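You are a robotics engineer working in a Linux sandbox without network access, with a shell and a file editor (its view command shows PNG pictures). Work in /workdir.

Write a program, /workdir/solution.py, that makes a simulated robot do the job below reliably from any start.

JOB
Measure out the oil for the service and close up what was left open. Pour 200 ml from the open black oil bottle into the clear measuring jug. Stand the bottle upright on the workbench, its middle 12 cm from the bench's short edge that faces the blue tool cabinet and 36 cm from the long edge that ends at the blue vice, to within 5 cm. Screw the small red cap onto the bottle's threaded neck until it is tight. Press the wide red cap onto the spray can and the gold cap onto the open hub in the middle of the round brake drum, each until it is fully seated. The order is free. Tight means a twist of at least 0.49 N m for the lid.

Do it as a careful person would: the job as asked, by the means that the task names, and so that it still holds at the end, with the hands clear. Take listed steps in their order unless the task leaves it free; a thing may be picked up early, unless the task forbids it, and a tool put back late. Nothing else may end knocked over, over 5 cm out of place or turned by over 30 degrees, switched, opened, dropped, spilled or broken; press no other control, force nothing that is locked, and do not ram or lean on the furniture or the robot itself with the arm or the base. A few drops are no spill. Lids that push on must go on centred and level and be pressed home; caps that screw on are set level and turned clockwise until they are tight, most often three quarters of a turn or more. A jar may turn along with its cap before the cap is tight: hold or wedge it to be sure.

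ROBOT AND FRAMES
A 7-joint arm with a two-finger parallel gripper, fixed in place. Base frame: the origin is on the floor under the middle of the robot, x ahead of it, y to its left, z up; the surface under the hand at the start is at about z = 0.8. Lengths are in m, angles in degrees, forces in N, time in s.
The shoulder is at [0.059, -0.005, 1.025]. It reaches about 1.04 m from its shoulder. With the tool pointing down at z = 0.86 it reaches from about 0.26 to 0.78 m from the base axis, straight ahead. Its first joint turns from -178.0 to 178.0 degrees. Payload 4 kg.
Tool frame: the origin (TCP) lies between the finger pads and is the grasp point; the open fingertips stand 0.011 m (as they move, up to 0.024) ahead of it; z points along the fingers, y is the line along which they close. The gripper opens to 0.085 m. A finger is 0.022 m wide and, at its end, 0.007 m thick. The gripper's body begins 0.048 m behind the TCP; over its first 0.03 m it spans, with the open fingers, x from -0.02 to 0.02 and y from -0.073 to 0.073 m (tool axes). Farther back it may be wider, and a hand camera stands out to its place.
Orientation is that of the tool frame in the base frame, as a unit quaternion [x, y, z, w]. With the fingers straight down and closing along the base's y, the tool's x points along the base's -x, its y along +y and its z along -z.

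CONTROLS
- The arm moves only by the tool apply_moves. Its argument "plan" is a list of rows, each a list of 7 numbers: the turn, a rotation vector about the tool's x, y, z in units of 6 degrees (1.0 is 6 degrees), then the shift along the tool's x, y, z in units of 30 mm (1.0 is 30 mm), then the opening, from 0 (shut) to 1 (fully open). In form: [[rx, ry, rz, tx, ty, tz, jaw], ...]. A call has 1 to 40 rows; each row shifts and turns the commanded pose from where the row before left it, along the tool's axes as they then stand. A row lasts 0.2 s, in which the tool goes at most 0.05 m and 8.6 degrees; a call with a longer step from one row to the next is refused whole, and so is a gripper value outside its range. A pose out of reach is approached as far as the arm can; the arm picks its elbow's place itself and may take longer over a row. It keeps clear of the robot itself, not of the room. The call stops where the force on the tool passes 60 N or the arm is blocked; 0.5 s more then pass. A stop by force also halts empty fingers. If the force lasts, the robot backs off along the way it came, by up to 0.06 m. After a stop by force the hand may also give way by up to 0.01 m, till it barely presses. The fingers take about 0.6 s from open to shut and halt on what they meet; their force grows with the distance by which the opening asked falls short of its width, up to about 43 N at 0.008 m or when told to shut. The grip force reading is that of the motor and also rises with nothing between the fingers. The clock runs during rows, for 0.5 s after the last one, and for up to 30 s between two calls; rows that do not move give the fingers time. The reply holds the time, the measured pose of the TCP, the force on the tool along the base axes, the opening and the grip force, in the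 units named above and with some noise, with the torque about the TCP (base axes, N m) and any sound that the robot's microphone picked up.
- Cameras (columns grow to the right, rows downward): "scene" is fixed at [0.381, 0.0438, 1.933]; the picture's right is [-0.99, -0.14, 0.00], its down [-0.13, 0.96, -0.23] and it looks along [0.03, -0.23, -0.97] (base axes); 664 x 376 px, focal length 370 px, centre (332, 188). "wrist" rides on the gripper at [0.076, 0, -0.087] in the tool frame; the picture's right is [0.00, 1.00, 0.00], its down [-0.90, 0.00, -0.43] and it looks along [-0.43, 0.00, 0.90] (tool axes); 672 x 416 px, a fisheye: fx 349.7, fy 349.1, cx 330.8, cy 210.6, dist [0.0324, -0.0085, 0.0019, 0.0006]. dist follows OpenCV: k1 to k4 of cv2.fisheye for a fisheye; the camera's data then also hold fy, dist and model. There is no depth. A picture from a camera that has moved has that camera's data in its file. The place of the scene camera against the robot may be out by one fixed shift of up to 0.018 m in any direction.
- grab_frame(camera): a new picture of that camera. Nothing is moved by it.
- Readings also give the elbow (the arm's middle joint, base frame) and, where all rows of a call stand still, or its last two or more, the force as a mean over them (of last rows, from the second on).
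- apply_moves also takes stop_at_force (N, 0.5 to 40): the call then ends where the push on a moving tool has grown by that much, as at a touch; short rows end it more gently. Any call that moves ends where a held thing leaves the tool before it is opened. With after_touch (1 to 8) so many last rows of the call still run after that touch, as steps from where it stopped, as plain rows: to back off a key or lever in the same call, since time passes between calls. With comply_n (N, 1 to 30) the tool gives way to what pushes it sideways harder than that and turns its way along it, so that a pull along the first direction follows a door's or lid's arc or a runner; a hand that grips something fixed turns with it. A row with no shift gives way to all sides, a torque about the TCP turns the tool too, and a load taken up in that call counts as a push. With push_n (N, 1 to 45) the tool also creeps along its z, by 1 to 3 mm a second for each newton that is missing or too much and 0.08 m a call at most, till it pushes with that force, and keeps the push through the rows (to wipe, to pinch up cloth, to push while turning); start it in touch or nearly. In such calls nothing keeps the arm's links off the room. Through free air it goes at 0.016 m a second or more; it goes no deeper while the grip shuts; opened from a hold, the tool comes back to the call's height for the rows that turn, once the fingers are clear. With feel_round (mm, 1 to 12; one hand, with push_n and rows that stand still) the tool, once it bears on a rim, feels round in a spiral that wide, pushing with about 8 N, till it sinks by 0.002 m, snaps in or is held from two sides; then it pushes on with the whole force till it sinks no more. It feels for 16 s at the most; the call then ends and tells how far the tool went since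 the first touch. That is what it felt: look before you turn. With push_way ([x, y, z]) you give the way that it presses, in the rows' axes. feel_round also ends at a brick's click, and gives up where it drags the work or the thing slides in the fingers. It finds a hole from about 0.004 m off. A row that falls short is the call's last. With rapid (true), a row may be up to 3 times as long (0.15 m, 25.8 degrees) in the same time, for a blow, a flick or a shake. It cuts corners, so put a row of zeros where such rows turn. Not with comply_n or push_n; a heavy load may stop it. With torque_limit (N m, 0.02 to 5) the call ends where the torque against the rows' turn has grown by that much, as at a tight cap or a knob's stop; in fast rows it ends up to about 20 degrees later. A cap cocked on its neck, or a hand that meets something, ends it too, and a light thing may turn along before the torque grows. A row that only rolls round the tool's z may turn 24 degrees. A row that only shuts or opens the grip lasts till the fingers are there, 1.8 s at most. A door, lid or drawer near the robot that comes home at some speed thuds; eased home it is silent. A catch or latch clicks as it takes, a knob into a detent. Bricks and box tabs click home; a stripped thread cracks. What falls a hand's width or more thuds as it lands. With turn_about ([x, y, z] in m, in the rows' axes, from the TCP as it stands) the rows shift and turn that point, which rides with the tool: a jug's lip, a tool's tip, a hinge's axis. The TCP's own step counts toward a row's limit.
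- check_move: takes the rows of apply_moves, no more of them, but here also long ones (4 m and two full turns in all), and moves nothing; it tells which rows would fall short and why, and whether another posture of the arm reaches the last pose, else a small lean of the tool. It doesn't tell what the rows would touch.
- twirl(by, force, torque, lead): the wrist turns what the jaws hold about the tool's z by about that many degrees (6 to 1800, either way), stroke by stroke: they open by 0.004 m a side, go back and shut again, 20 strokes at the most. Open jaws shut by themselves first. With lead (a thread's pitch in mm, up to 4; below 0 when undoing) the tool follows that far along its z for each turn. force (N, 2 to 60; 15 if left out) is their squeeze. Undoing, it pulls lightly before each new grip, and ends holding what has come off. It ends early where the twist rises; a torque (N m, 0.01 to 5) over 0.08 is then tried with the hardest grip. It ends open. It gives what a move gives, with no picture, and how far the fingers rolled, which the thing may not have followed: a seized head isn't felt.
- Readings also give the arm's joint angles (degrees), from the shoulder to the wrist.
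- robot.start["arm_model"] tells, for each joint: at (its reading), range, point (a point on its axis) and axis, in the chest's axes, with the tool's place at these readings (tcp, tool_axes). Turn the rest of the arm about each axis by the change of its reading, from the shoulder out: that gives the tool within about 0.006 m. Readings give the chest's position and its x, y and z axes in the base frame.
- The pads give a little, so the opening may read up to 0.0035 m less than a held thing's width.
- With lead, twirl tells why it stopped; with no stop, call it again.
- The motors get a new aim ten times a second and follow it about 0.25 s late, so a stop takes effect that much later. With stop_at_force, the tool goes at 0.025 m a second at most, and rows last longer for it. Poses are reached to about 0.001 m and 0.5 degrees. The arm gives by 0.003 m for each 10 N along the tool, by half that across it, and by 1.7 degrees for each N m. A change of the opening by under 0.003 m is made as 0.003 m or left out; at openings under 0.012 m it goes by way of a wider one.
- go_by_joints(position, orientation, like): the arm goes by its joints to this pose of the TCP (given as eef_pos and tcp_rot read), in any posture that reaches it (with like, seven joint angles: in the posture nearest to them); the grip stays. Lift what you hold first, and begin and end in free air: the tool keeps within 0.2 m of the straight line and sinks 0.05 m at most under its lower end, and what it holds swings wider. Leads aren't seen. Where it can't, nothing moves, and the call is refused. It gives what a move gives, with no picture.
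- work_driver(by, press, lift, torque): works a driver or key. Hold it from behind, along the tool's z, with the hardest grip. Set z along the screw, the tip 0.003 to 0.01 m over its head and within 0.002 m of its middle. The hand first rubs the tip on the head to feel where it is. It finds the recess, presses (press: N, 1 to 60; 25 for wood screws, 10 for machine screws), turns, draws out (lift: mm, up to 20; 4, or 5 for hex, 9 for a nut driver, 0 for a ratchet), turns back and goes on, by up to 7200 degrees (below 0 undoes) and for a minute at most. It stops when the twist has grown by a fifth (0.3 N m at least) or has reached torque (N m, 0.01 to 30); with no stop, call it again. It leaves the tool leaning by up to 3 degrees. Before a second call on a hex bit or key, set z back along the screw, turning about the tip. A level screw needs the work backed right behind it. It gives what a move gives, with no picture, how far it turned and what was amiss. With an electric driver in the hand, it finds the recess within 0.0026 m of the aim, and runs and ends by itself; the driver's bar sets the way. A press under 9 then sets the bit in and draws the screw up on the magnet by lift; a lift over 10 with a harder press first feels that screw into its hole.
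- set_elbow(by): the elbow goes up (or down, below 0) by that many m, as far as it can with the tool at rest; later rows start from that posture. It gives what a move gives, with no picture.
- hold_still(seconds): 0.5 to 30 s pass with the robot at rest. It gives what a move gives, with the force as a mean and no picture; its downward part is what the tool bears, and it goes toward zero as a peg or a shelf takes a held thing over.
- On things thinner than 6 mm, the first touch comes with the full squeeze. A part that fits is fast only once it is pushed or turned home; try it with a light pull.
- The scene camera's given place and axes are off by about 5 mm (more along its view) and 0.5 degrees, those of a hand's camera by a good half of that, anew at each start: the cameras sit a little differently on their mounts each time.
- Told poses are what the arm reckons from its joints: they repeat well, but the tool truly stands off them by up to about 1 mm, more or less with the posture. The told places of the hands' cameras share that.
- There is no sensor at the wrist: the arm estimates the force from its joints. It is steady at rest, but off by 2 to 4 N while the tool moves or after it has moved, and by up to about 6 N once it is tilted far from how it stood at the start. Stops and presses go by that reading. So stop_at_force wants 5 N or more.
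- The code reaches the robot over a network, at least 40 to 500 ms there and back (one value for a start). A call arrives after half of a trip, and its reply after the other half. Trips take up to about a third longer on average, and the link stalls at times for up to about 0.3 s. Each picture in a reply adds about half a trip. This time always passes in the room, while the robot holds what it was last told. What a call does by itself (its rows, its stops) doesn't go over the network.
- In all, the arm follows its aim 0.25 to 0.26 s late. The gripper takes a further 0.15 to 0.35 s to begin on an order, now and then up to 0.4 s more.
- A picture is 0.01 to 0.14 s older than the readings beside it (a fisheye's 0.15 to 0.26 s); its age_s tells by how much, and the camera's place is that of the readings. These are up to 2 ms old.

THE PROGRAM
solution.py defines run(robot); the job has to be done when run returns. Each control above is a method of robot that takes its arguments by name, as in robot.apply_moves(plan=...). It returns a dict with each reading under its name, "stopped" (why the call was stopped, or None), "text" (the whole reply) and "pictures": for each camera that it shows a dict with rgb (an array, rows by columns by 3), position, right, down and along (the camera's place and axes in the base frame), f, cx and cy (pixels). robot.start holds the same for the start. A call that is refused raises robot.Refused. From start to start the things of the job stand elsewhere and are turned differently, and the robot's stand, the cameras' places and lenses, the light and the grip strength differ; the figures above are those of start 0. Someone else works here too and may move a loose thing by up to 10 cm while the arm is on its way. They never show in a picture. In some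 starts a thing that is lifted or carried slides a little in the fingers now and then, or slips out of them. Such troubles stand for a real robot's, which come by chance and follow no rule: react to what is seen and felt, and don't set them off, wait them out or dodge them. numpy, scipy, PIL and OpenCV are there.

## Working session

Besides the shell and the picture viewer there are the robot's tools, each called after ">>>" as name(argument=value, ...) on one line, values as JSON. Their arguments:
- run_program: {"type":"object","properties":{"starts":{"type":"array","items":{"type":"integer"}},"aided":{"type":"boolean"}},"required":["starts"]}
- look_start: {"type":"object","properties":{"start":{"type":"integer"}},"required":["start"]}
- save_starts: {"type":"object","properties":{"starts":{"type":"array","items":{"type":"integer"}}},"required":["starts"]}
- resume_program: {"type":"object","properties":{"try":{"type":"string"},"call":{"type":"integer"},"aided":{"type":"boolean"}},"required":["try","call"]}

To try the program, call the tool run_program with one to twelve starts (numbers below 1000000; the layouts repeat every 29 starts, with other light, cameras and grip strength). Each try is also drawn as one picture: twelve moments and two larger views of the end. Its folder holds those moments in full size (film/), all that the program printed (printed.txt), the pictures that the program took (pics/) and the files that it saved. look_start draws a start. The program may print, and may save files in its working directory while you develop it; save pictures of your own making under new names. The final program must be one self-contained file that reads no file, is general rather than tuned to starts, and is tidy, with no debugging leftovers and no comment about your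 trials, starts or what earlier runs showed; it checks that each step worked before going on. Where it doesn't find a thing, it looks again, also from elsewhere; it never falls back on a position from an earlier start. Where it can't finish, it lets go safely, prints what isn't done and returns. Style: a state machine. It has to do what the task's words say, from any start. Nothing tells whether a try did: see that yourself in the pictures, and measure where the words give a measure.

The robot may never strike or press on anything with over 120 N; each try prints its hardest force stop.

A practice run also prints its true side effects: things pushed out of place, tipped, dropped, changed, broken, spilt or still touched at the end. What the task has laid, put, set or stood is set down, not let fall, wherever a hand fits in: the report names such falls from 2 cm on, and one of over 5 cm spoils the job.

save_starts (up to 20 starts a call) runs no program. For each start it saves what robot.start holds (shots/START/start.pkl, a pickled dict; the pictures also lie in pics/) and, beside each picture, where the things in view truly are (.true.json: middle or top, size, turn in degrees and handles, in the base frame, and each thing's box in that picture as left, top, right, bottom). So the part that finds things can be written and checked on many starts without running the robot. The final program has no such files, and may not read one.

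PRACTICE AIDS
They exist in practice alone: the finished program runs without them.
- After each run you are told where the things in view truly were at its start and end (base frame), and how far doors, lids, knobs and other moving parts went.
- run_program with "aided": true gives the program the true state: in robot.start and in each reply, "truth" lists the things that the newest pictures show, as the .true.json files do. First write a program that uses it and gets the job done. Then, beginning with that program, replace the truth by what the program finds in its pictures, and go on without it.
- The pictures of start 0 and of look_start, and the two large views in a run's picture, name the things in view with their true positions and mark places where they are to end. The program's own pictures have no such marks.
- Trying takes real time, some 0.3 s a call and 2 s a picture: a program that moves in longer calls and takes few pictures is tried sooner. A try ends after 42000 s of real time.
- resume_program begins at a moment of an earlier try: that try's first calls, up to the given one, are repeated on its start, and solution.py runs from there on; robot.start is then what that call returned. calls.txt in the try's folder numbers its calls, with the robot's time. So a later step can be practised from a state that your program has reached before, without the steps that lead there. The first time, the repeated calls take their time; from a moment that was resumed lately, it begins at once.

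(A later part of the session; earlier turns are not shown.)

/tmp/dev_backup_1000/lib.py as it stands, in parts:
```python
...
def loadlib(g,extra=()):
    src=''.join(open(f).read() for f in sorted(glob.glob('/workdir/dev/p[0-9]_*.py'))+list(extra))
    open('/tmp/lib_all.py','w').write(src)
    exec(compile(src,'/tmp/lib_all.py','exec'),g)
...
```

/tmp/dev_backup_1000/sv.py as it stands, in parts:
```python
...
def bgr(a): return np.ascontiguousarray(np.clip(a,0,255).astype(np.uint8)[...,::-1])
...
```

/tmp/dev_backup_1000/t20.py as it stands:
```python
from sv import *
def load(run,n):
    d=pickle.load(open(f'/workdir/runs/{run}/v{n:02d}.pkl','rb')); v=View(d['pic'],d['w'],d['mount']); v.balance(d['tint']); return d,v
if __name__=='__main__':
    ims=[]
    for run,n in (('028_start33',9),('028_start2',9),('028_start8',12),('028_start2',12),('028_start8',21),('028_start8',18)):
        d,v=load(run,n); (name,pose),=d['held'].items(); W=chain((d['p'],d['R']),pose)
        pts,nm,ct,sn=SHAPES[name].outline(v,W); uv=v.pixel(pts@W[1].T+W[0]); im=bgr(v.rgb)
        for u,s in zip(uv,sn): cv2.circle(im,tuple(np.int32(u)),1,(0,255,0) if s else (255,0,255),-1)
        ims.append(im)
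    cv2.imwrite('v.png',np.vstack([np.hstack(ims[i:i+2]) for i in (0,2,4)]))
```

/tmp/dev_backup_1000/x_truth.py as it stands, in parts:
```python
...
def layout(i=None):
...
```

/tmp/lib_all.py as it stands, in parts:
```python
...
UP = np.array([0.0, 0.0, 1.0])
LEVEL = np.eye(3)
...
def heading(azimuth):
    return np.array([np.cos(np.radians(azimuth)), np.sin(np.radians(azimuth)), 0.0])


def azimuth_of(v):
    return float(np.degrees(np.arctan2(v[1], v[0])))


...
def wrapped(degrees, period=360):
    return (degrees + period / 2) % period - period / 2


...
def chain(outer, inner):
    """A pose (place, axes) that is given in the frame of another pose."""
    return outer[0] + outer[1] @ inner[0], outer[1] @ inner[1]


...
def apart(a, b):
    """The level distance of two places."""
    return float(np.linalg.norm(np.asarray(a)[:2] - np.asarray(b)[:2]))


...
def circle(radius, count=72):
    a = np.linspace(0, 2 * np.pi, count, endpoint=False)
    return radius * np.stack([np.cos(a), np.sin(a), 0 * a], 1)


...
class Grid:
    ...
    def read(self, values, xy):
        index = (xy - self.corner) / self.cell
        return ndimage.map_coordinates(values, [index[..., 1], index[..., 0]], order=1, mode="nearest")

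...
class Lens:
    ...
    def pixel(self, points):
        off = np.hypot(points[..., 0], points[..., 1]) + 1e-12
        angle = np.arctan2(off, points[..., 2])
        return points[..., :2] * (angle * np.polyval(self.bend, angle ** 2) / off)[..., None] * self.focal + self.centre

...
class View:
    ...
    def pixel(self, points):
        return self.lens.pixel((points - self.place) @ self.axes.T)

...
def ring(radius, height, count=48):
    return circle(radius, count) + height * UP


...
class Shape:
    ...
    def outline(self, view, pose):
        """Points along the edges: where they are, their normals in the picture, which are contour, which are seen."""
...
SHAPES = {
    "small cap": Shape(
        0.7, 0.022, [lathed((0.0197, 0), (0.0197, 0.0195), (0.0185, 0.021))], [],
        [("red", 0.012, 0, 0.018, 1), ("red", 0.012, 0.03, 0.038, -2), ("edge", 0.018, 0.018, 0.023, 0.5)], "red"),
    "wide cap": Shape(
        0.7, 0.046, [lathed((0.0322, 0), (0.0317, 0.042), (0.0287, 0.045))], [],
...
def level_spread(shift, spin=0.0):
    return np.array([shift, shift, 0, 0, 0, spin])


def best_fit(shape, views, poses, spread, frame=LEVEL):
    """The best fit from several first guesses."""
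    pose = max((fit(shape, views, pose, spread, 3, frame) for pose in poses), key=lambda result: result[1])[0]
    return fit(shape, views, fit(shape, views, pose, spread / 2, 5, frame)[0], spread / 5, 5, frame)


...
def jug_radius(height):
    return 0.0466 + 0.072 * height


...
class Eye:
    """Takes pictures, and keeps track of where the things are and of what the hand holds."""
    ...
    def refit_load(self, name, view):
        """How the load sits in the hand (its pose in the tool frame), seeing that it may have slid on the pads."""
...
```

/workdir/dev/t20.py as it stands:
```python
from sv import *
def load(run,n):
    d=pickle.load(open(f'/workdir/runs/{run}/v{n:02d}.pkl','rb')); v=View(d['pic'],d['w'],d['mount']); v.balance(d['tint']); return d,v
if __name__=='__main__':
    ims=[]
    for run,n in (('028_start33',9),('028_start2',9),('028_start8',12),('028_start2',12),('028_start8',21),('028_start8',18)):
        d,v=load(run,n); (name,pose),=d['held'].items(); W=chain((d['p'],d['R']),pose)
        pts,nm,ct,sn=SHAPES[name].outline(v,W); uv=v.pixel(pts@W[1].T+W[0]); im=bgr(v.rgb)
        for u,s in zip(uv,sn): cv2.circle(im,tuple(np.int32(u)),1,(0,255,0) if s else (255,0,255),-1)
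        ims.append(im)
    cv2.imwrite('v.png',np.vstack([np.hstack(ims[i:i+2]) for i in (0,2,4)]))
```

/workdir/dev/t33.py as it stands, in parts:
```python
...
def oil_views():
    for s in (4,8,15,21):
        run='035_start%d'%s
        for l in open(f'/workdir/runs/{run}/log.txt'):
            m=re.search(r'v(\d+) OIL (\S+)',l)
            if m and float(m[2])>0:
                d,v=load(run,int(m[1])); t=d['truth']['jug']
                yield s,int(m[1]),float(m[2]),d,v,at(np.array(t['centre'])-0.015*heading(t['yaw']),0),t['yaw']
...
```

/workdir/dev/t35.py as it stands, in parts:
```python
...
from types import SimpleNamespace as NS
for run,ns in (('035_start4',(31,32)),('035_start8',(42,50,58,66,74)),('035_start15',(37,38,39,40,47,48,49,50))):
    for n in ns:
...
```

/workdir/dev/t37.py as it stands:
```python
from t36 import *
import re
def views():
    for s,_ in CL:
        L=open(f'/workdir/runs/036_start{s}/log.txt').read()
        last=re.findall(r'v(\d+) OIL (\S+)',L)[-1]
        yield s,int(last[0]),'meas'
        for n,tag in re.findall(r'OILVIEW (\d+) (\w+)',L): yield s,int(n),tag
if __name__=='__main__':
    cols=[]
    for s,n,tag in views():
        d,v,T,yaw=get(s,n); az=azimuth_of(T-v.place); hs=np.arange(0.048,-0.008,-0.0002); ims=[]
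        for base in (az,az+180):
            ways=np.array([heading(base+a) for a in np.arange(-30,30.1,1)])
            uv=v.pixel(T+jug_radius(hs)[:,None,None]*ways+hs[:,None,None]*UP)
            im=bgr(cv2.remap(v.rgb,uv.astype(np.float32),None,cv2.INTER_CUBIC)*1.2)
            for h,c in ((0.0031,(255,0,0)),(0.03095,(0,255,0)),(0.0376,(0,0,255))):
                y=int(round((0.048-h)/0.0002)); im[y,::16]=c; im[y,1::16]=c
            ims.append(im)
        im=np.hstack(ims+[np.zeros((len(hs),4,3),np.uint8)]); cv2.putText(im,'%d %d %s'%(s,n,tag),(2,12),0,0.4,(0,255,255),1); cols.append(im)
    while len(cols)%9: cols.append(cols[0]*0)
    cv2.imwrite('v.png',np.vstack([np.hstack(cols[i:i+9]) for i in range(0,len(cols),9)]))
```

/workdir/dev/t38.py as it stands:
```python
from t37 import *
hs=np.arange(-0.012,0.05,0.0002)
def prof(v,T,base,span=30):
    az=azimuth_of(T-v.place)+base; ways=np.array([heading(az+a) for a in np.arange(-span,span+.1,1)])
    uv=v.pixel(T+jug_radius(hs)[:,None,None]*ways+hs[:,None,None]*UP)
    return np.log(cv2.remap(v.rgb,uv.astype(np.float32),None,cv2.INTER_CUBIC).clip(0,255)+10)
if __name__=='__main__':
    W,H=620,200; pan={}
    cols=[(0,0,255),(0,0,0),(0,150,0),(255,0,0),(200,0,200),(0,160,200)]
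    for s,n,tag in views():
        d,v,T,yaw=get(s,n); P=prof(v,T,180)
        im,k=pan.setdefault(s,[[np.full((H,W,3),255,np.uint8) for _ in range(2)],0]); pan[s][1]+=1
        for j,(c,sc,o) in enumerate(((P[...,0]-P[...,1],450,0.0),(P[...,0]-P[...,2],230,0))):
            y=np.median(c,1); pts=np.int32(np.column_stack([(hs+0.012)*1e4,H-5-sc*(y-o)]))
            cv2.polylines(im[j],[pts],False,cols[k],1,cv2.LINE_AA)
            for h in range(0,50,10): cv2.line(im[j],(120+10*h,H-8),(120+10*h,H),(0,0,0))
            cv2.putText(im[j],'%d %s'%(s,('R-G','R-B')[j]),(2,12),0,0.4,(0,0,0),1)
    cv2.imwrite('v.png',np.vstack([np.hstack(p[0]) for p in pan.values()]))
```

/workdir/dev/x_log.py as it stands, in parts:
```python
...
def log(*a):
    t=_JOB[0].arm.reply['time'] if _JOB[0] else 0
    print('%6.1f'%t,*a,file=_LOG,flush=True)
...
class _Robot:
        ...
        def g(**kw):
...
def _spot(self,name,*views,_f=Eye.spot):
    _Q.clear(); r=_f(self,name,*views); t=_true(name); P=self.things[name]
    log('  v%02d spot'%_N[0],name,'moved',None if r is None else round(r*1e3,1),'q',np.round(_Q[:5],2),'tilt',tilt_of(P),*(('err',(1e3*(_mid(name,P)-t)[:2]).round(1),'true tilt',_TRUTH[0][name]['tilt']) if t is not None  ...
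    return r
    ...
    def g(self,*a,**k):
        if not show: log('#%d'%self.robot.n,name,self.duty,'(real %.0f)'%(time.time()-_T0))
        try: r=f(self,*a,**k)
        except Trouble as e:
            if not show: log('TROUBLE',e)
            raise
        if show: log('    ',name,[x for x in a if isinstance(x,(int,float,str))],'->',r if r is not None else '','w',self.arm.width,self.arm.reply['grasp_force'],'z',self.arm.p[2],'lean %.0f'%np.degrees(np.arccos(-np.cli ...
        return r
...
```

View /workdir/dev/v.png

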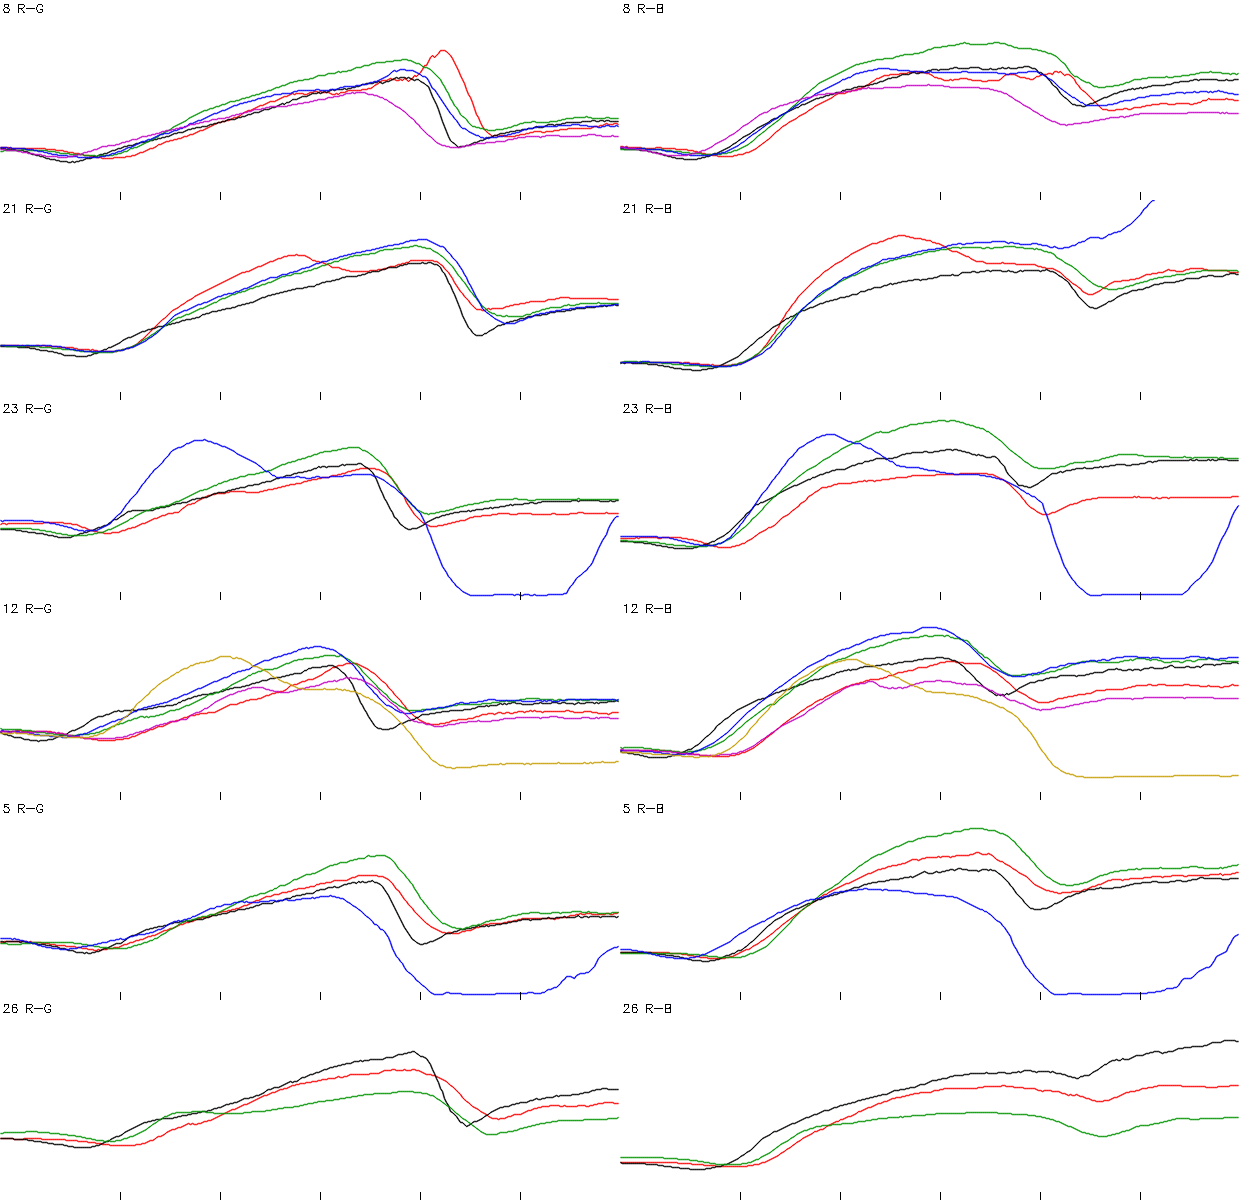

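```bash
cd /workdir/dev; cat > t39.py <<'E'
from t38 import *
import t33
def edges(v,T):
    P=prof(v,T,180,35); G=lambda y,o=0,s=4: ndimage.gaussian_filter1d(y,s,order=o)
    red=np.median(P[...,0]-P[...,1],1); amber=np.median(P[...,0]-P[...,2],1)
    sl=G(amber,1); w=hs<0.013; i=np.argmax(sl[w]); base=G(amber)[max(0,i-50):i+1].min()
    K=hs[i]-(G(amber)[i]-base)/sl[i]*0.0002
    # threshold knee
    top=G(amber)[i:i+60].max(); a=G(amber); j=i
    while j>0 and a[j]>base+0.2*(top-base): j-=1
    K2=hs[j]+0.0002*(base+0.2*(top-base)-a[j])/(a[j+1]-a[j])
    n=i+40+np.argmin(G(red,1)[i+40:]); N=hs[n]
    Q=prof(v,T,0,35); fa=np.median(Q[...,0]+Q[...,1]-2*Q[...,2],1); f=np.argmin(G(fa,1)[100:])+100; F=hs[f]
    lum=np.percentile(ndimage.gaussian_filter1d(Q[...,2],3,axis=0,order=1)[f-10:f+25].argmax(0),50); F2=hs[int(f-10+lum)]
    return np.array([K,K2,hs[i],N,F,F2])*1e3
def mark(v,T,yaw):
    az=azimuth_of(T-v.place)
    if abs(wrapped(yaw-90-az))>45: return np.nan
    H=np.arange(0.034,0.046,0.0001); ways=np.array([heading(yaw-90+a) for a in np.arange(-12,0,0.5)])
    uv=v.pixel(T+jug_radius(H)[:,None,None]*ways+H[:,None,None]*UP); g=cv2.remap(v.rgb,uv.astype(np.float32),None,cv2.INTER_CUBIC)[...,1].mean(1)
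    return H[np.argmax(ndimage.gaussian_filter1d(g,5,order=2)[25:])+25]*1e3
if __name__=='__main__':
  print('            K    K2   steep   N     F    F2  | N-K  N-K2  F-K2 F2-K2   M-F2 | fitted pos: N-K N-K2 F-K2')
  L=[(s,n,tag,*get(s,n)) for s,n,tag in views()]+[(s,n,'035',d,v,T,yaw) for s,n,ml,d,v,T,yaw in t33.oil_views()]
  for s,n,tag,d,v,T,yaw in L:
    e=edges(v,T); J=best_fit(SHAPES['jug'],[v],[(T,LEVEL)],level_spread(0.006))[0][0]; g=edges(v,J)
    print('%2d %2d %-5s'%(s,n,tag),' '.join('%5.1f'%x for x in e),'|',' '.join('%5.1f'%x for x in (e[3]-e[0],e[3]-e[1],e[4]-e[1],e[5]-e[1],mark(v,T,yaw)-e[5])),'|',' '.join('%5.1f'%x for x in (g[3]-g[0],g[3]-g[1],g[4]-g[1])),' poserr %.1f'%(1e3*apart(J,T)))
E
python3 t39.py
```

```text
            K    K2   steep   N     F    F2  | N-K  N-K2  F-K2 F2-K2   M-F2 | fitted pos: N-K N-K2 F-K2
 8 34 meas    0.7   2.6   3.2  34.8  15.6  17.0 |  34.1  32.2  13.0  14.4   nan |  34.9  32.7  15.1  poserr 5.0
 8 53 far    -3.0  -0.9   0.0  32.0  32.0  33.2 |  35.0  32.9  32.9  34.1   nan |  34.0  32.1  16.7  poserr 1.7
 8 54 usual   0.1   2.0   5.0  32.8  31.8  33.8 |  32.7  30.8  29.8  31.8   nan |  32.5  30.7  28.9  poserr 2.0
 8 55 usual  -1.6   0.7   1.4  32.8  31.4  33.2 |  34.4  32.1  30.7  32.5   nan |  34.6  32.4  33.2  poserr 3.5
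 8 56 usual  -3.9  -2.2   0.0  30.0  30.0  32.2 |  33.9  32.2  32.2  34.4   nan |  34.5  32.7  32.5  poserr 0.6
21 43 meas    1.2   2.8   4.0  33.6  32.6  34.2 |  32.4  30.8  29.8  31.4   4.5 |  32.5  30.8  30.0  poserr 1.0
21 60 far    -2.0  -0.1   1.2  33.6  33.4  35.2 |  35.6  33.7  33.5  35.3   4.0 |  35.0  33.2  32.2  poserr 0.8
21 61 usual   0.7   2.7   4.2  34.4  34.6  35.8 |  33.7  31.7  31.9  33.1   4.6 |  33.5  31.5  32.5  poserr 0.9
21 62 usual   1.3   3.1   4.8  35.0  17.6  19.8 |  33.7  31.9  14.5  16.7  16.7 |  34.1  32.3  17.7  poserr 5.5
23 31 meas   -0.0   1.7   2.4  28.4  13.4  13.8 |  28.4  26.7  11.7  12.1   nan |  27.9  26.4  11.4  poserr 0.5
23 46 far    -3.1  -1.3  -0.2  26.2  27.6  29.0 |  29.3  27.5  28.9  30.3   9.9 |  29.1  27.4  27.0  poserr 1.3
23 47 usual  -1.6   0.7   2.2  27.2  28.8  29.2 |  28.8  26.5  28.1  28.5  10.2 |  28.4  26.2  27.2  poserr 1.4
23 48 usual  -1.1   0.3   1.8  31.4  27.0  27.4 |  32.5  31.1  26.7  27.1   nan |  32.9  31.6  29.4  poserr 3.7
12 21 meas    0.4   2.3   3.4  27.8  27.2  29.4 |  27.4  25.5  24.9  27.1   nan |  28.0  25.9  27.9  poserr 4.3
12 32 far    -5.7  -4.0  -2.8  23.8  25.8  27.8 |  29.5  27.8  29.8  31.8  10.2 |  28.6  27.0  26.6  poserr 2.1
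12 33 usual  -3.0  -0.6   0.2  25.6  26.8  28.0 |  28.6  26.2  27.4  28.6  11.4 |  28.5  26.1  29.3  poserr 3.7
12 34 usual  -3.7  -1.4   0.0  24.0  25.6  26.8 |  27.7  25.4  27.0  28.2  11.3 |  27.8  25.6  27.4  poserr 1.2
12 35 usual   0.8   2.0   4.8  26.6  28.0  28.4 |  25.8  24.6  26.0  26.4   nan |  25.6  24.7  24.3  poserr 1.6
12 36 usual  -1.3   0.3   1.8  29.4  25.6  26.4 |  30.7  29.1  25.3  26.1   nan |  31.2  29.5  26.9  poserr 2.1
 5 24 meas    0.1   2.3   4.0  28.4  29.8  31.0 |  28.3  26.1  27.5  28.7   nan |  28.6  26.3  27.5  poserr 0.7
 5 45 far    -1.0   0.6   2.0  27.6  28.2  29.4 |  28.6  27.0  27.6  28.8  10.9 |  28.7  27.0  27.0  poserr 0.4
 5 46 usual   1.6   3.7   4.8  29.8  29.8  30.8 |  28.2  26.1  26.1  27.1   nan |  28.1  25.9  26.5  poserr 0.6
 5 47 usual  -3.7  -1.6  -0.6  26.4  23.6  24.0 |  30.1  28.0  25.2  25.6   nan |  34.0  32.6  25.2  poserr 1.0
26 20 meas    2.1   4.1   5.2  34.0  33.6  34.4 |  31.9  29.9  29.5  30.3   nan |  32.2  30.1  15.1  poserr 0.6
26 40 far    -1.6   0.2   1.4  32.0  31.8  33.4 |  33.6  31.8  31.6  33.2   5.6 |  33.6  31.7  31.1  poserr 0.4
26 41 usual   1.0   2.6   5.8  33.8  32.6  33.8 |  32.8  31.2  30.0  31.2   nan |  33.3  31.8  33.2  poserr 5.3
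 4 21 035    -2.3  -0.4   0.6  24.4  25.4  26.2 |  26.7  24.8  25.8  26.6   nan |  27.0  25.0  27.0  poserr 2.0
 4 24 035    -1.9   0.1   1.8  34.6  34.8  35.6 |  36.5  34.5  34.7  35.5   nan |  36.8  34.8  34.6  poserr 2.3
 8 32 035    -0.1   1.7   5.4  27.4  25.4  27.2 |  27.5  25.7  23.7  25.5   nan |  36.1  34.2  47.2  poserr 5.5
 8 35 035     0.7   2.8   3.4  34.8  16.0  17.0 |  34.1  32.0  13.2  14.2   nan |  34.7  32.6  16.2  poserr 5.4
15 24 035    -3.2  -1.2  -0.4  26.6  26.8  28.4 |  29.8  27.8  28.0  29.6   9.9 |  29.9  28.0  28.6  poserr 1.1
15 27 035    -2.9  -1.0   0.0  28.2  27.8  29.2 |  31.1  29.2  28.8  30.2   9.1 |  30.7  28.7  16.5  poserr 2.3
15 30 035    -2.6  -0.9   0.0  29.0  29.6  31.2 |  31.6  29.9  30.5  32.1   7.3 |  31.8  29.9  30.5  poserr 0.8
21 24 035     0.2   2.1   3.2  28.8  27.4  29.8 |  28.6  26.7  25.3  27.7   9.4 |  29.6  27.6  28.8  poserr 5.3
21 27 035     0.5   2.3   3.4  32.4  31.0  33.2 |  31.9  30.1  28.7  30.9   5.8 |  32.8  30.9  31.9  poserr 5.8
```

```bash
cd /workdir/runs; for s in 23 12 5 8; do echo == $s; grep -E "weigh|OIL | pour " 036_start$s/log.txt | cut -c1-135 | sed 's/ real [0-9]*$//; s/ *weigh tilt//; s/true tilt/tt/'| awk '{printf "%s%s", $0, (NR%2?" | ":"\n")}'; echo; done; cd ../dev; python3 - <<'E'
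from lib import *
loadlib(globals(),['x_truth.py'])
import re,ast
for f in sorted(glob.glob('/workdir/runs/0[23]*/log.txt')):
    s=int(f.split('start')[1].split('/')[0]); T=layout(s%29)
    m=re.search(r"survey (\{.*\}) missed",open(f).read())
    if not m: continue
    D=ast.literal_eval(m[1]); T['jug']=T['jugbox']-0.015*heading(T['jug_yaw'])[:2]
    off={k:round(1e3*apart(v,T[k.split()[0]])) for k,v in D.items() if v and apart(v,T[k.split()[0]])>0.008}
    if off: print(f,off)
E
```

```text
== 23
 200.2   v22 OIL 0.0 |  211.6 #112 pour oil (real 262)
 215.3 78.93 F -8.920 n 1 poured 7.7 ahead 15.7 left 537 sd 218 tt 79 |  216.7 78.91 F -8.830 n 2 poured 14.2 ahead 20.6 left 655 sd 171 tt 79
 218.1 78.91 F -8.770 n 3 poured 26.6 ahead 33.4 left 738 sd 26 tt 79 |  220.3 81.35 F -7.230 n 1 poured 54.8 ahead 78.9 left 709 sd 27 tt 81
 221.6 81.51 F -7.030 n 2 poured 79.0 ahead 98.9 left 685 sd 21 tt 81 |  223.0 81.51 F -6.910 n 3 poured 92.8 ahead 107.0 left 670 sd 21 tt 81
 224.3 81.51 F -6.770 n 4 poured 108.1 ahead 119.8 left 659 sd 20 tt 81 |  225.7 81.51 F -6.680 n 5 poured 119.6 ahead 129.1 left 652 sd 18 tt 81
 227.1 81.51 F -6.620 n 6 poured 127.5 ahead 135.1 left 642 sd 17 tt 81 |  228.4 81.51 F -6.530 n 7 poured 134.8 ahead 141.7 left 642 sd 14 tt 81
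 229.8 81.51 F -6.490 n 8 poured 140.9 ahead 146.7 left 636 sd 12 tt 81 |  231.2 81.51 F -6.430 n 9 poured 146.4 ahead 151.5 left 633 sd 11 tt 81
 232.5 81.51 F -6.400 n 10 poured 150.7 ahead 155.1 left 629 sd 10 tt 81 |  233.9 81.51 F -6.360 n 11 poured 154.8 ahead 158.7 left 625 sd 8 tt 81
 235.2 81.51 F -6.350 n 12 poured 158.0 ahead 161.3 left 620 sd 7 tt 81 |  237.7 82.02 F -5.950 n 1 poured 165.9 ahead 171.3 left 613 sd 7 tt 82
 239.1 82.02 F -5.900 n 2 poured 170.9 ahead 175.6 left 608 sd 7 tt 82 |  240.4 82.02 F -5.870 n 3 poured 175.0 ahead 179.1 left 604 sd 6 tt 82
 241.8 82.02 F -5.860 n 4 poured 179.1 ahead 182.6 left 600 sd 6 tt 82 |  243.2 82.02 F -5.820 n 5 poured 182.5 ahead 185.5 left 597 sd 6 tt 82
 262.4   v25 OIL 167.77956178277054 |  280.4   v27 OIL 166.30111189263997
 338.5   v31 OIL 199.03020805991588 | 
== 12
 174.2   v18 OIL 0.0 |  184.9 #100 pour oil (real 228)
 188.8 79.11 F -6.780 n 1 poured 8.7 ahead 17.0 left 536 sd 217 tt 79 |  190.2 79.11 F -6.700 n 2 poured 10.7 ahead 15.3 left 603 sd 187 tt 79
 191.6 79.11 F -6.650 n 3 poured 23.2 ahead 29.0 left 721 sd 52 tt 79 |  193.8 81.07 F -7.380 n 1 poured 44.0 ahead 63.0 left 700 sd 50 tt 81
 195.3 81.07 F -7.200 n 2 poured 66.7 ahead 81.3 left 683 sd 19 tt 81 |  196.7 81.07 F -7.080 n 3 poured 82.5 ahead 93.8 left 669 sd 18 tt 81
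 199.0 82.58 F -6.950 n 1 poured 112.1 ahead 133.7 left 640 sd 20 tt 83 |  200.3 82.66 F -6.780 n 2 poured 131.7 ahead 148.6 left 621 sd 20 tt 83
 201.8 82.66 F -6.670 n 3 poured 145.5 ahead 157.5 left 606 sd 20 tt 83 |  203.1 82.66 F -6.570 n 4 poured 156.0 ahead 165.5 left 596 sd 19 tt 83
 204.5 82.66 F -6.490 n 5 poured 164.9 ahead 172.6 left 590 sd 18 tt 83 |  205.9 82.66 F -6.430 n 6 poured 171.8 ahead 178.0 left 584 sd 16 tt 83
 207.3 82.66 F -6.380 n 7 poured 177.3 ahead 182.4 left 579 sd 13 tt 83 |  208.7 82.66 F -6.360 n 8 poured 182.2 ahead 186.2 left 571 sd 10 tt 83
 218.1   v21 OIL 194.54203497789248 | 
== 5
 163.5   v21 OIL 0.0 |  174.6 #98 pour oil (real 212)
 178.2 79.02 F -10.520 n 1 poured 7.8 ahead 16.1 left 537 sd 218 tt 79 |  179.5 79.02 F -10.530 n 2 poured 0.3 ahead 0.5 left 437 sd 167 tt 79
 180.9 79.02 F -10.570 n 3 poured 0.1 ahead 0.1 left 424 sd 159 tt 79 |  183.2 84.48 F -9.980 n 1 poured 8.6 ahead 18.0 left 415 sd 148 tt 84
 184.6 84.48 F -9.620 n 2 poured 88.7 ahead 120.1 left 579 sd 23 tt 84 |  185.9 84.48 F -9.340 n 3 poured 125.6 ahead 149.8 left 561 sd 20 tt 84
 187.2 84.48 F -9.140 n 4 poured 149.2 ahead 168.6 left 553 sd 16 tt 84 |  188.6 84.48 F -9.010 n 5 poured 165.9 ahead 180.7 left 540 sd 13 tt 84
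 189.9 84.48 F -8.920 n 6 poured 177.6 ahead 189.0 left 526 sd 11 tt 84 |  204.5   v24 OIL 200.52803217144415

== 8
 167.7   v21 OIL 0.0 |  199.4   v24 OIL 0.0
 210.4 #126 pour oil (real 279) |  213.9 79.36 F -7.420 n 1 poured 8.7 ahead 17.9 left 536 sd 217 tt 18
 215.2 79.36 F -7.680 n 2 poured 0.0 ahead 0.0 left 414 sd 153 tt 18 |  216.7 79.36 F -7.680 n 3 poured 0.0 ahead 0.0 left 412 sd 152 tt 18
 219.0 84.73 F -7.490 n 1 poured 7.8 ahead 16.5 left 405 sd 142 tt 18 |  220.4 84.94 F -7.170 n 2 poured 73.5 ahead 102.1 left 561 sd 26 tt 18
 221.7 84.94 F -6.990 n 3 poured 94.7 ahead 114.8 left 538 sd 24 tt 18 |  223.0 84.94 F -6.860 n 4 poured 110.2 ahead 124.5 left 518 sd 21 tt 18
 224.3 84.94 F -6.740 n 5 poured 122.7 ahead 133.9 left 509 sd 18 tt 18 |  225.6 84.94 F -6.640 n 6 poured 132.0 ahead 141.5 left 506 sd 15 tt 18
 226.9 84.94 F -6.550 n 7 poured 139.7 ahead 148.0 left 505 sd 13 tt 18 |  228.3 84.94 F -6.460 n 8 poured 147.3 ahead 154.7 left 505 sd 11 tt 18
 229.6 84.94 F -6.420 n 9 poured 153.6 ahead 159.9 left 499 sd 9 tt 18 |  230.9 84.94 F -6.350 n 10 poured 159.1 ahead 164.7 left 497 sd 8 tt 18
 232.2 84.94 F -6.330 n 11 poured 164.0 ahead 168.8 left 492 sd 7 tt 18 |  233.6 84.94 F -6.290 n 12 poured 168.5 ahead 172.6 left 487 sd 6 tt 18
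 234.9 84.96 F -6.260 n 13 poured 172.1 ahead 175.8 left 483 sd 5 tt 18 |  236.2 84.96 F -6.260 n 14 poured 175.4 ahead 178.6 left 479 sd 4 tt 18
 237.6 84.96 F -6.250 n 15 poured 178.6 ahead 181.2 left 474 sd 4 tt 18 |  238.9 84.96 F -6.220 n 16 poured 181.0 ahead 183.3 left 471 sd 3 tt 18
 240.2 84.96 F -6.210 n 17 poured 183.1 ahead 185.1 left 469 sd 3 tt 18 |  252.4   v27 OIL 154.50508627599248
 314.4   v31 OIL 157.44883407748884 |  322.8 #194 pour oil (real 2303)
 326.8 86.31 F -3.410 n 1 poured 168.4 ahead 179.9 left 456 sd 20 tt 86 |  328.1 86.31 F -3.350 n 2 poured 173.5 ahead 180.8 left 445 sd 16 tt 86
 329.4 86.31 F -3.280 n 3 poured 181.4 ahead 187.8 left 441 sd 14 tt 86 |  330.7 86.31 F -3.250 n 4 poured 185.5 ahead 190.6 left 435 sd 13 tt 86
 332.1 86.31 F -3.200 n 5 poured 190.7 ahead 195.0 left 431 sd 12 tt 86 |  333.4 86.31 F -3.150 n 6 poured 196.2 ahead 200.0 left 428 sd 11 tt 86
 340.9   v34 OIL 199.03020805991588 | 
```

```bash
cd /workdir/dev; cat > t40.py <<'E'
from t20 import *
from types import SimpleNamespace as NS
import re,glob
def true_pose(d):
    """side grip: held pose with the true middle, y and the true tilt's size where the bottle is near upright"""
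    t=d['truth'].get('bottle'); return t
CASES=[]
for f in sorted(glob.glob('/workdir/runs/029*/log.txt')+glob.glob('/workdir/runs/03[56]*/log.txt')):
    run=f.split('/')[-2]
    for l in open(f):
        m=re.search(r'v(\d+) refit bottle .* w (0.05\d+) err',l)
        if m: CASES.append((run,int(m[1])))
def eye_of(d):
    e=Eye.__new__(Eye); e.arm=NS(pose=(d['p'],d['R']),width=d['w']); e.held=d['held']; return e
def draw(d,v,poses):
    im=bgr(v.rgb)
    for P,col in poses:
        W=chain((d['p'],d['R']),P); pts=SHAPES['bottle'].outline(v,W)[0]; pts=np.concatenate([pts,ring(0.0165,0.21,24)])
        for u in v.pixel(pts@W[1].T+W[0]): cv2.circle(im,tuple(np.int32(u).tolist()),1,col,-1)
    return im
if __name__=='__main__':
    print(len(CASES)); ims=[]
    for run,n in (('036_start21',21),('036_start21',33),('036_start26',18),('035_start8',23),('036_start21',37),('036_start8',24)):
        d,v=load(run,n); a=eye_of(d).refit_load('bottle',v); im=draw(d,v,[(d['held']['bottle'],(0,0,255)),(a,(0,255,0))])
        cv2.putText(im,'%s:%d'%(run,n),(4,16),0,0.5,(0,255,255),1); ims.append(im)
    cv2.imwrite('v.png',np.vstack([np.hstack(ims[i:i+2]) for i in range(0,len(ims),2)]))
E
python3 t40.py
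```

```text
104
```

View /workdir/dev/v.png

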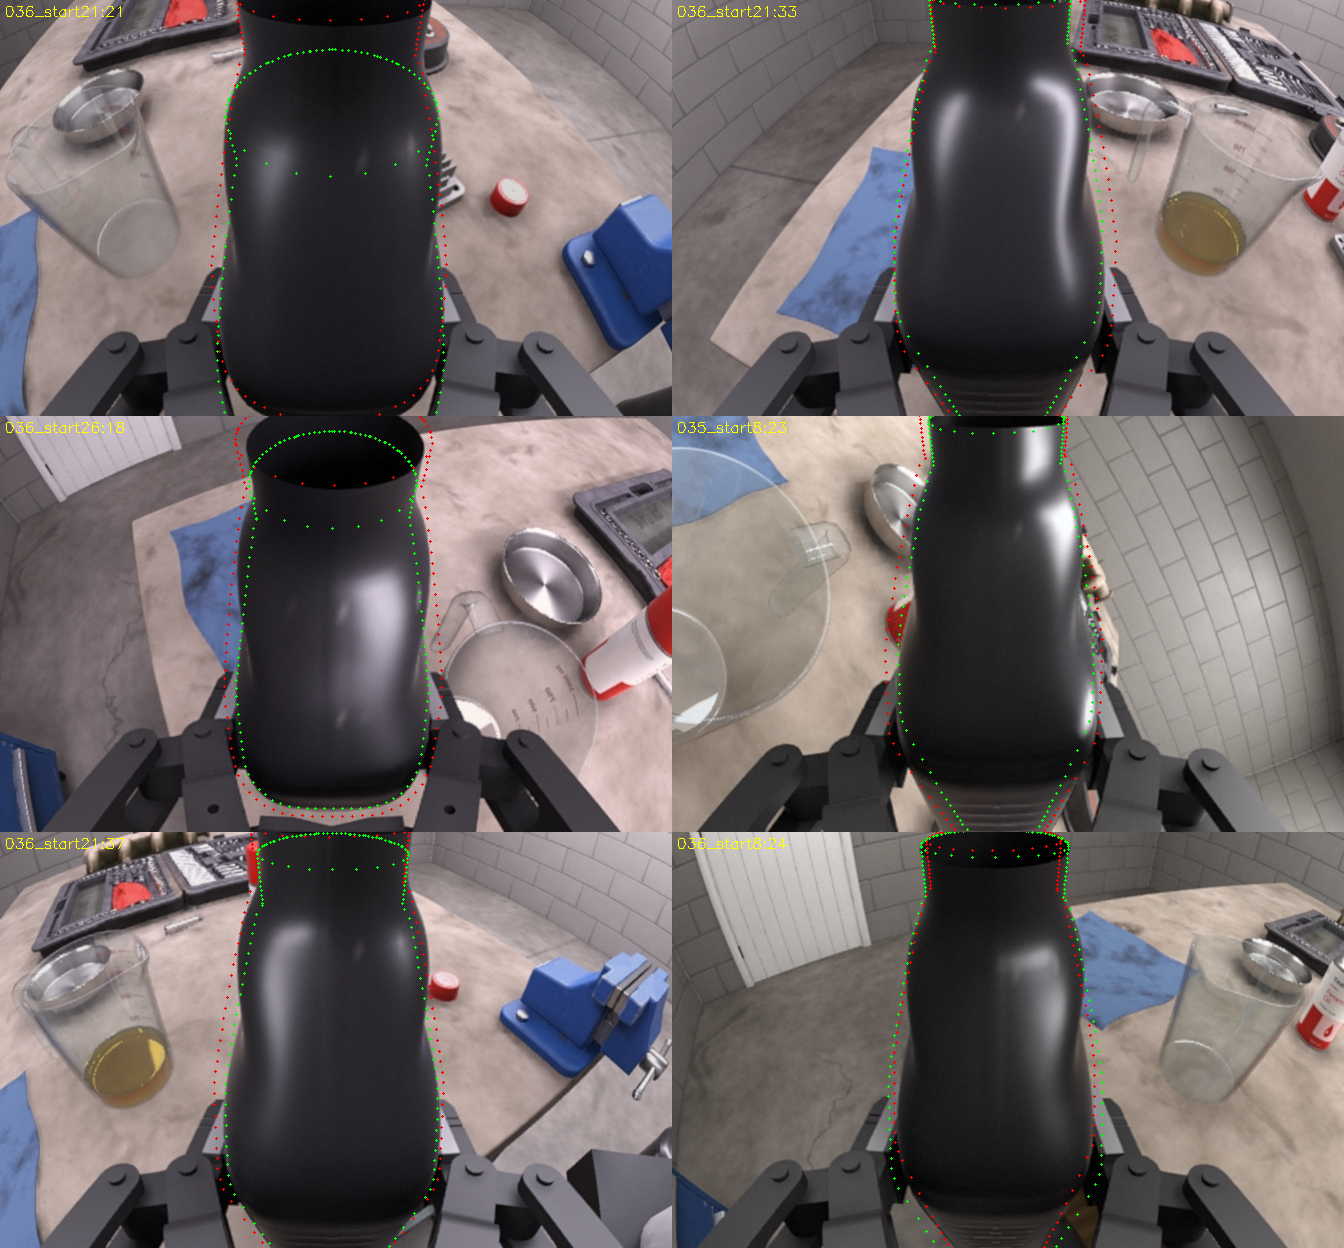

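```bash
cd /workdir; ls; ls dev; wc -l dev/p*.py dev/x_*.py; cat dev/build.sh
```

```text
__pycache__
dev
pics
runs
shots
solution.py
start0
base0.py
build.sh
cam0.py
dbg1.py
dbg2.py
dbg3.py
dry.py
dryall.py
ed.py
exp1.py
exp10.py
exp11.py
exp12.py
exp13.py
exp14.py
exp15.py
exp2.py
exp3.py
exp4.py
exp5.py
exp6.py
exp7.py
exp8.py
exp9.py
kin0.py
layouts.json
lib.py
m_scene0.png
m_scene1.png
m_scene2.png
m_wrist0.png
m_wrist1.png
m_wrist2.png
mklay.py
mont.py
old_p6.txt
p1_geometry.py
p2_motion.py
p3_view.py
p4_find.py
p5_eye.py
p6_job.py
pk.py
plan29.py
show.py
sv.py
t1.py
t10.py
t11.py
t12.py
t13.py
t14.py
t15.py
t16.py
t2.py
t20.py
t21.py
t22.py
t23.py
t24.py
t25.py
t26.py
t27.py
t28.py
t29.py
t3.py
t30.py
t31.py
t32.py
t33.py
t34.py
t35.py
t36.py
t37.py
t38.py
t39.py
t4.py
t40.py
t5.py
t6.py
t7.py
t8.py
t9.py
tr.py
v.png
v0.png
v1.png
v2.png
v_bottle.png
v_can.png
v_drum.png
v_jug.png
v_vice.png
x_log.py
x_nopour.py
x_oilviews.py
x_survey.py
x_t.py
x_truth.py
   107 dev/p1_geometry.py
   352 dev/p2_motion.py
   193 dev/p3_view.py
   282 dev/p4_find.py
   255 dev/p5_eye.py
   712 dev/p6_job.py
     7 dev/pk.py
    49 dev/plan29.py
   101 dev/x_log.py
     1 dev/x_nopour.py
    17 dev/x_oilviews.py
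    13 dev/x_survey.py
    11 dev/x_t.py
    28 dev/x_truth.py
  2128 total
#!/bin/bash
# usage: build.sh [extra files]  -> /workdir/solution.py
cd /workdir/dev && cat p[0-9]_*.py "$@" > ../solution.py && python3 -m py_compile ../solution.py
```

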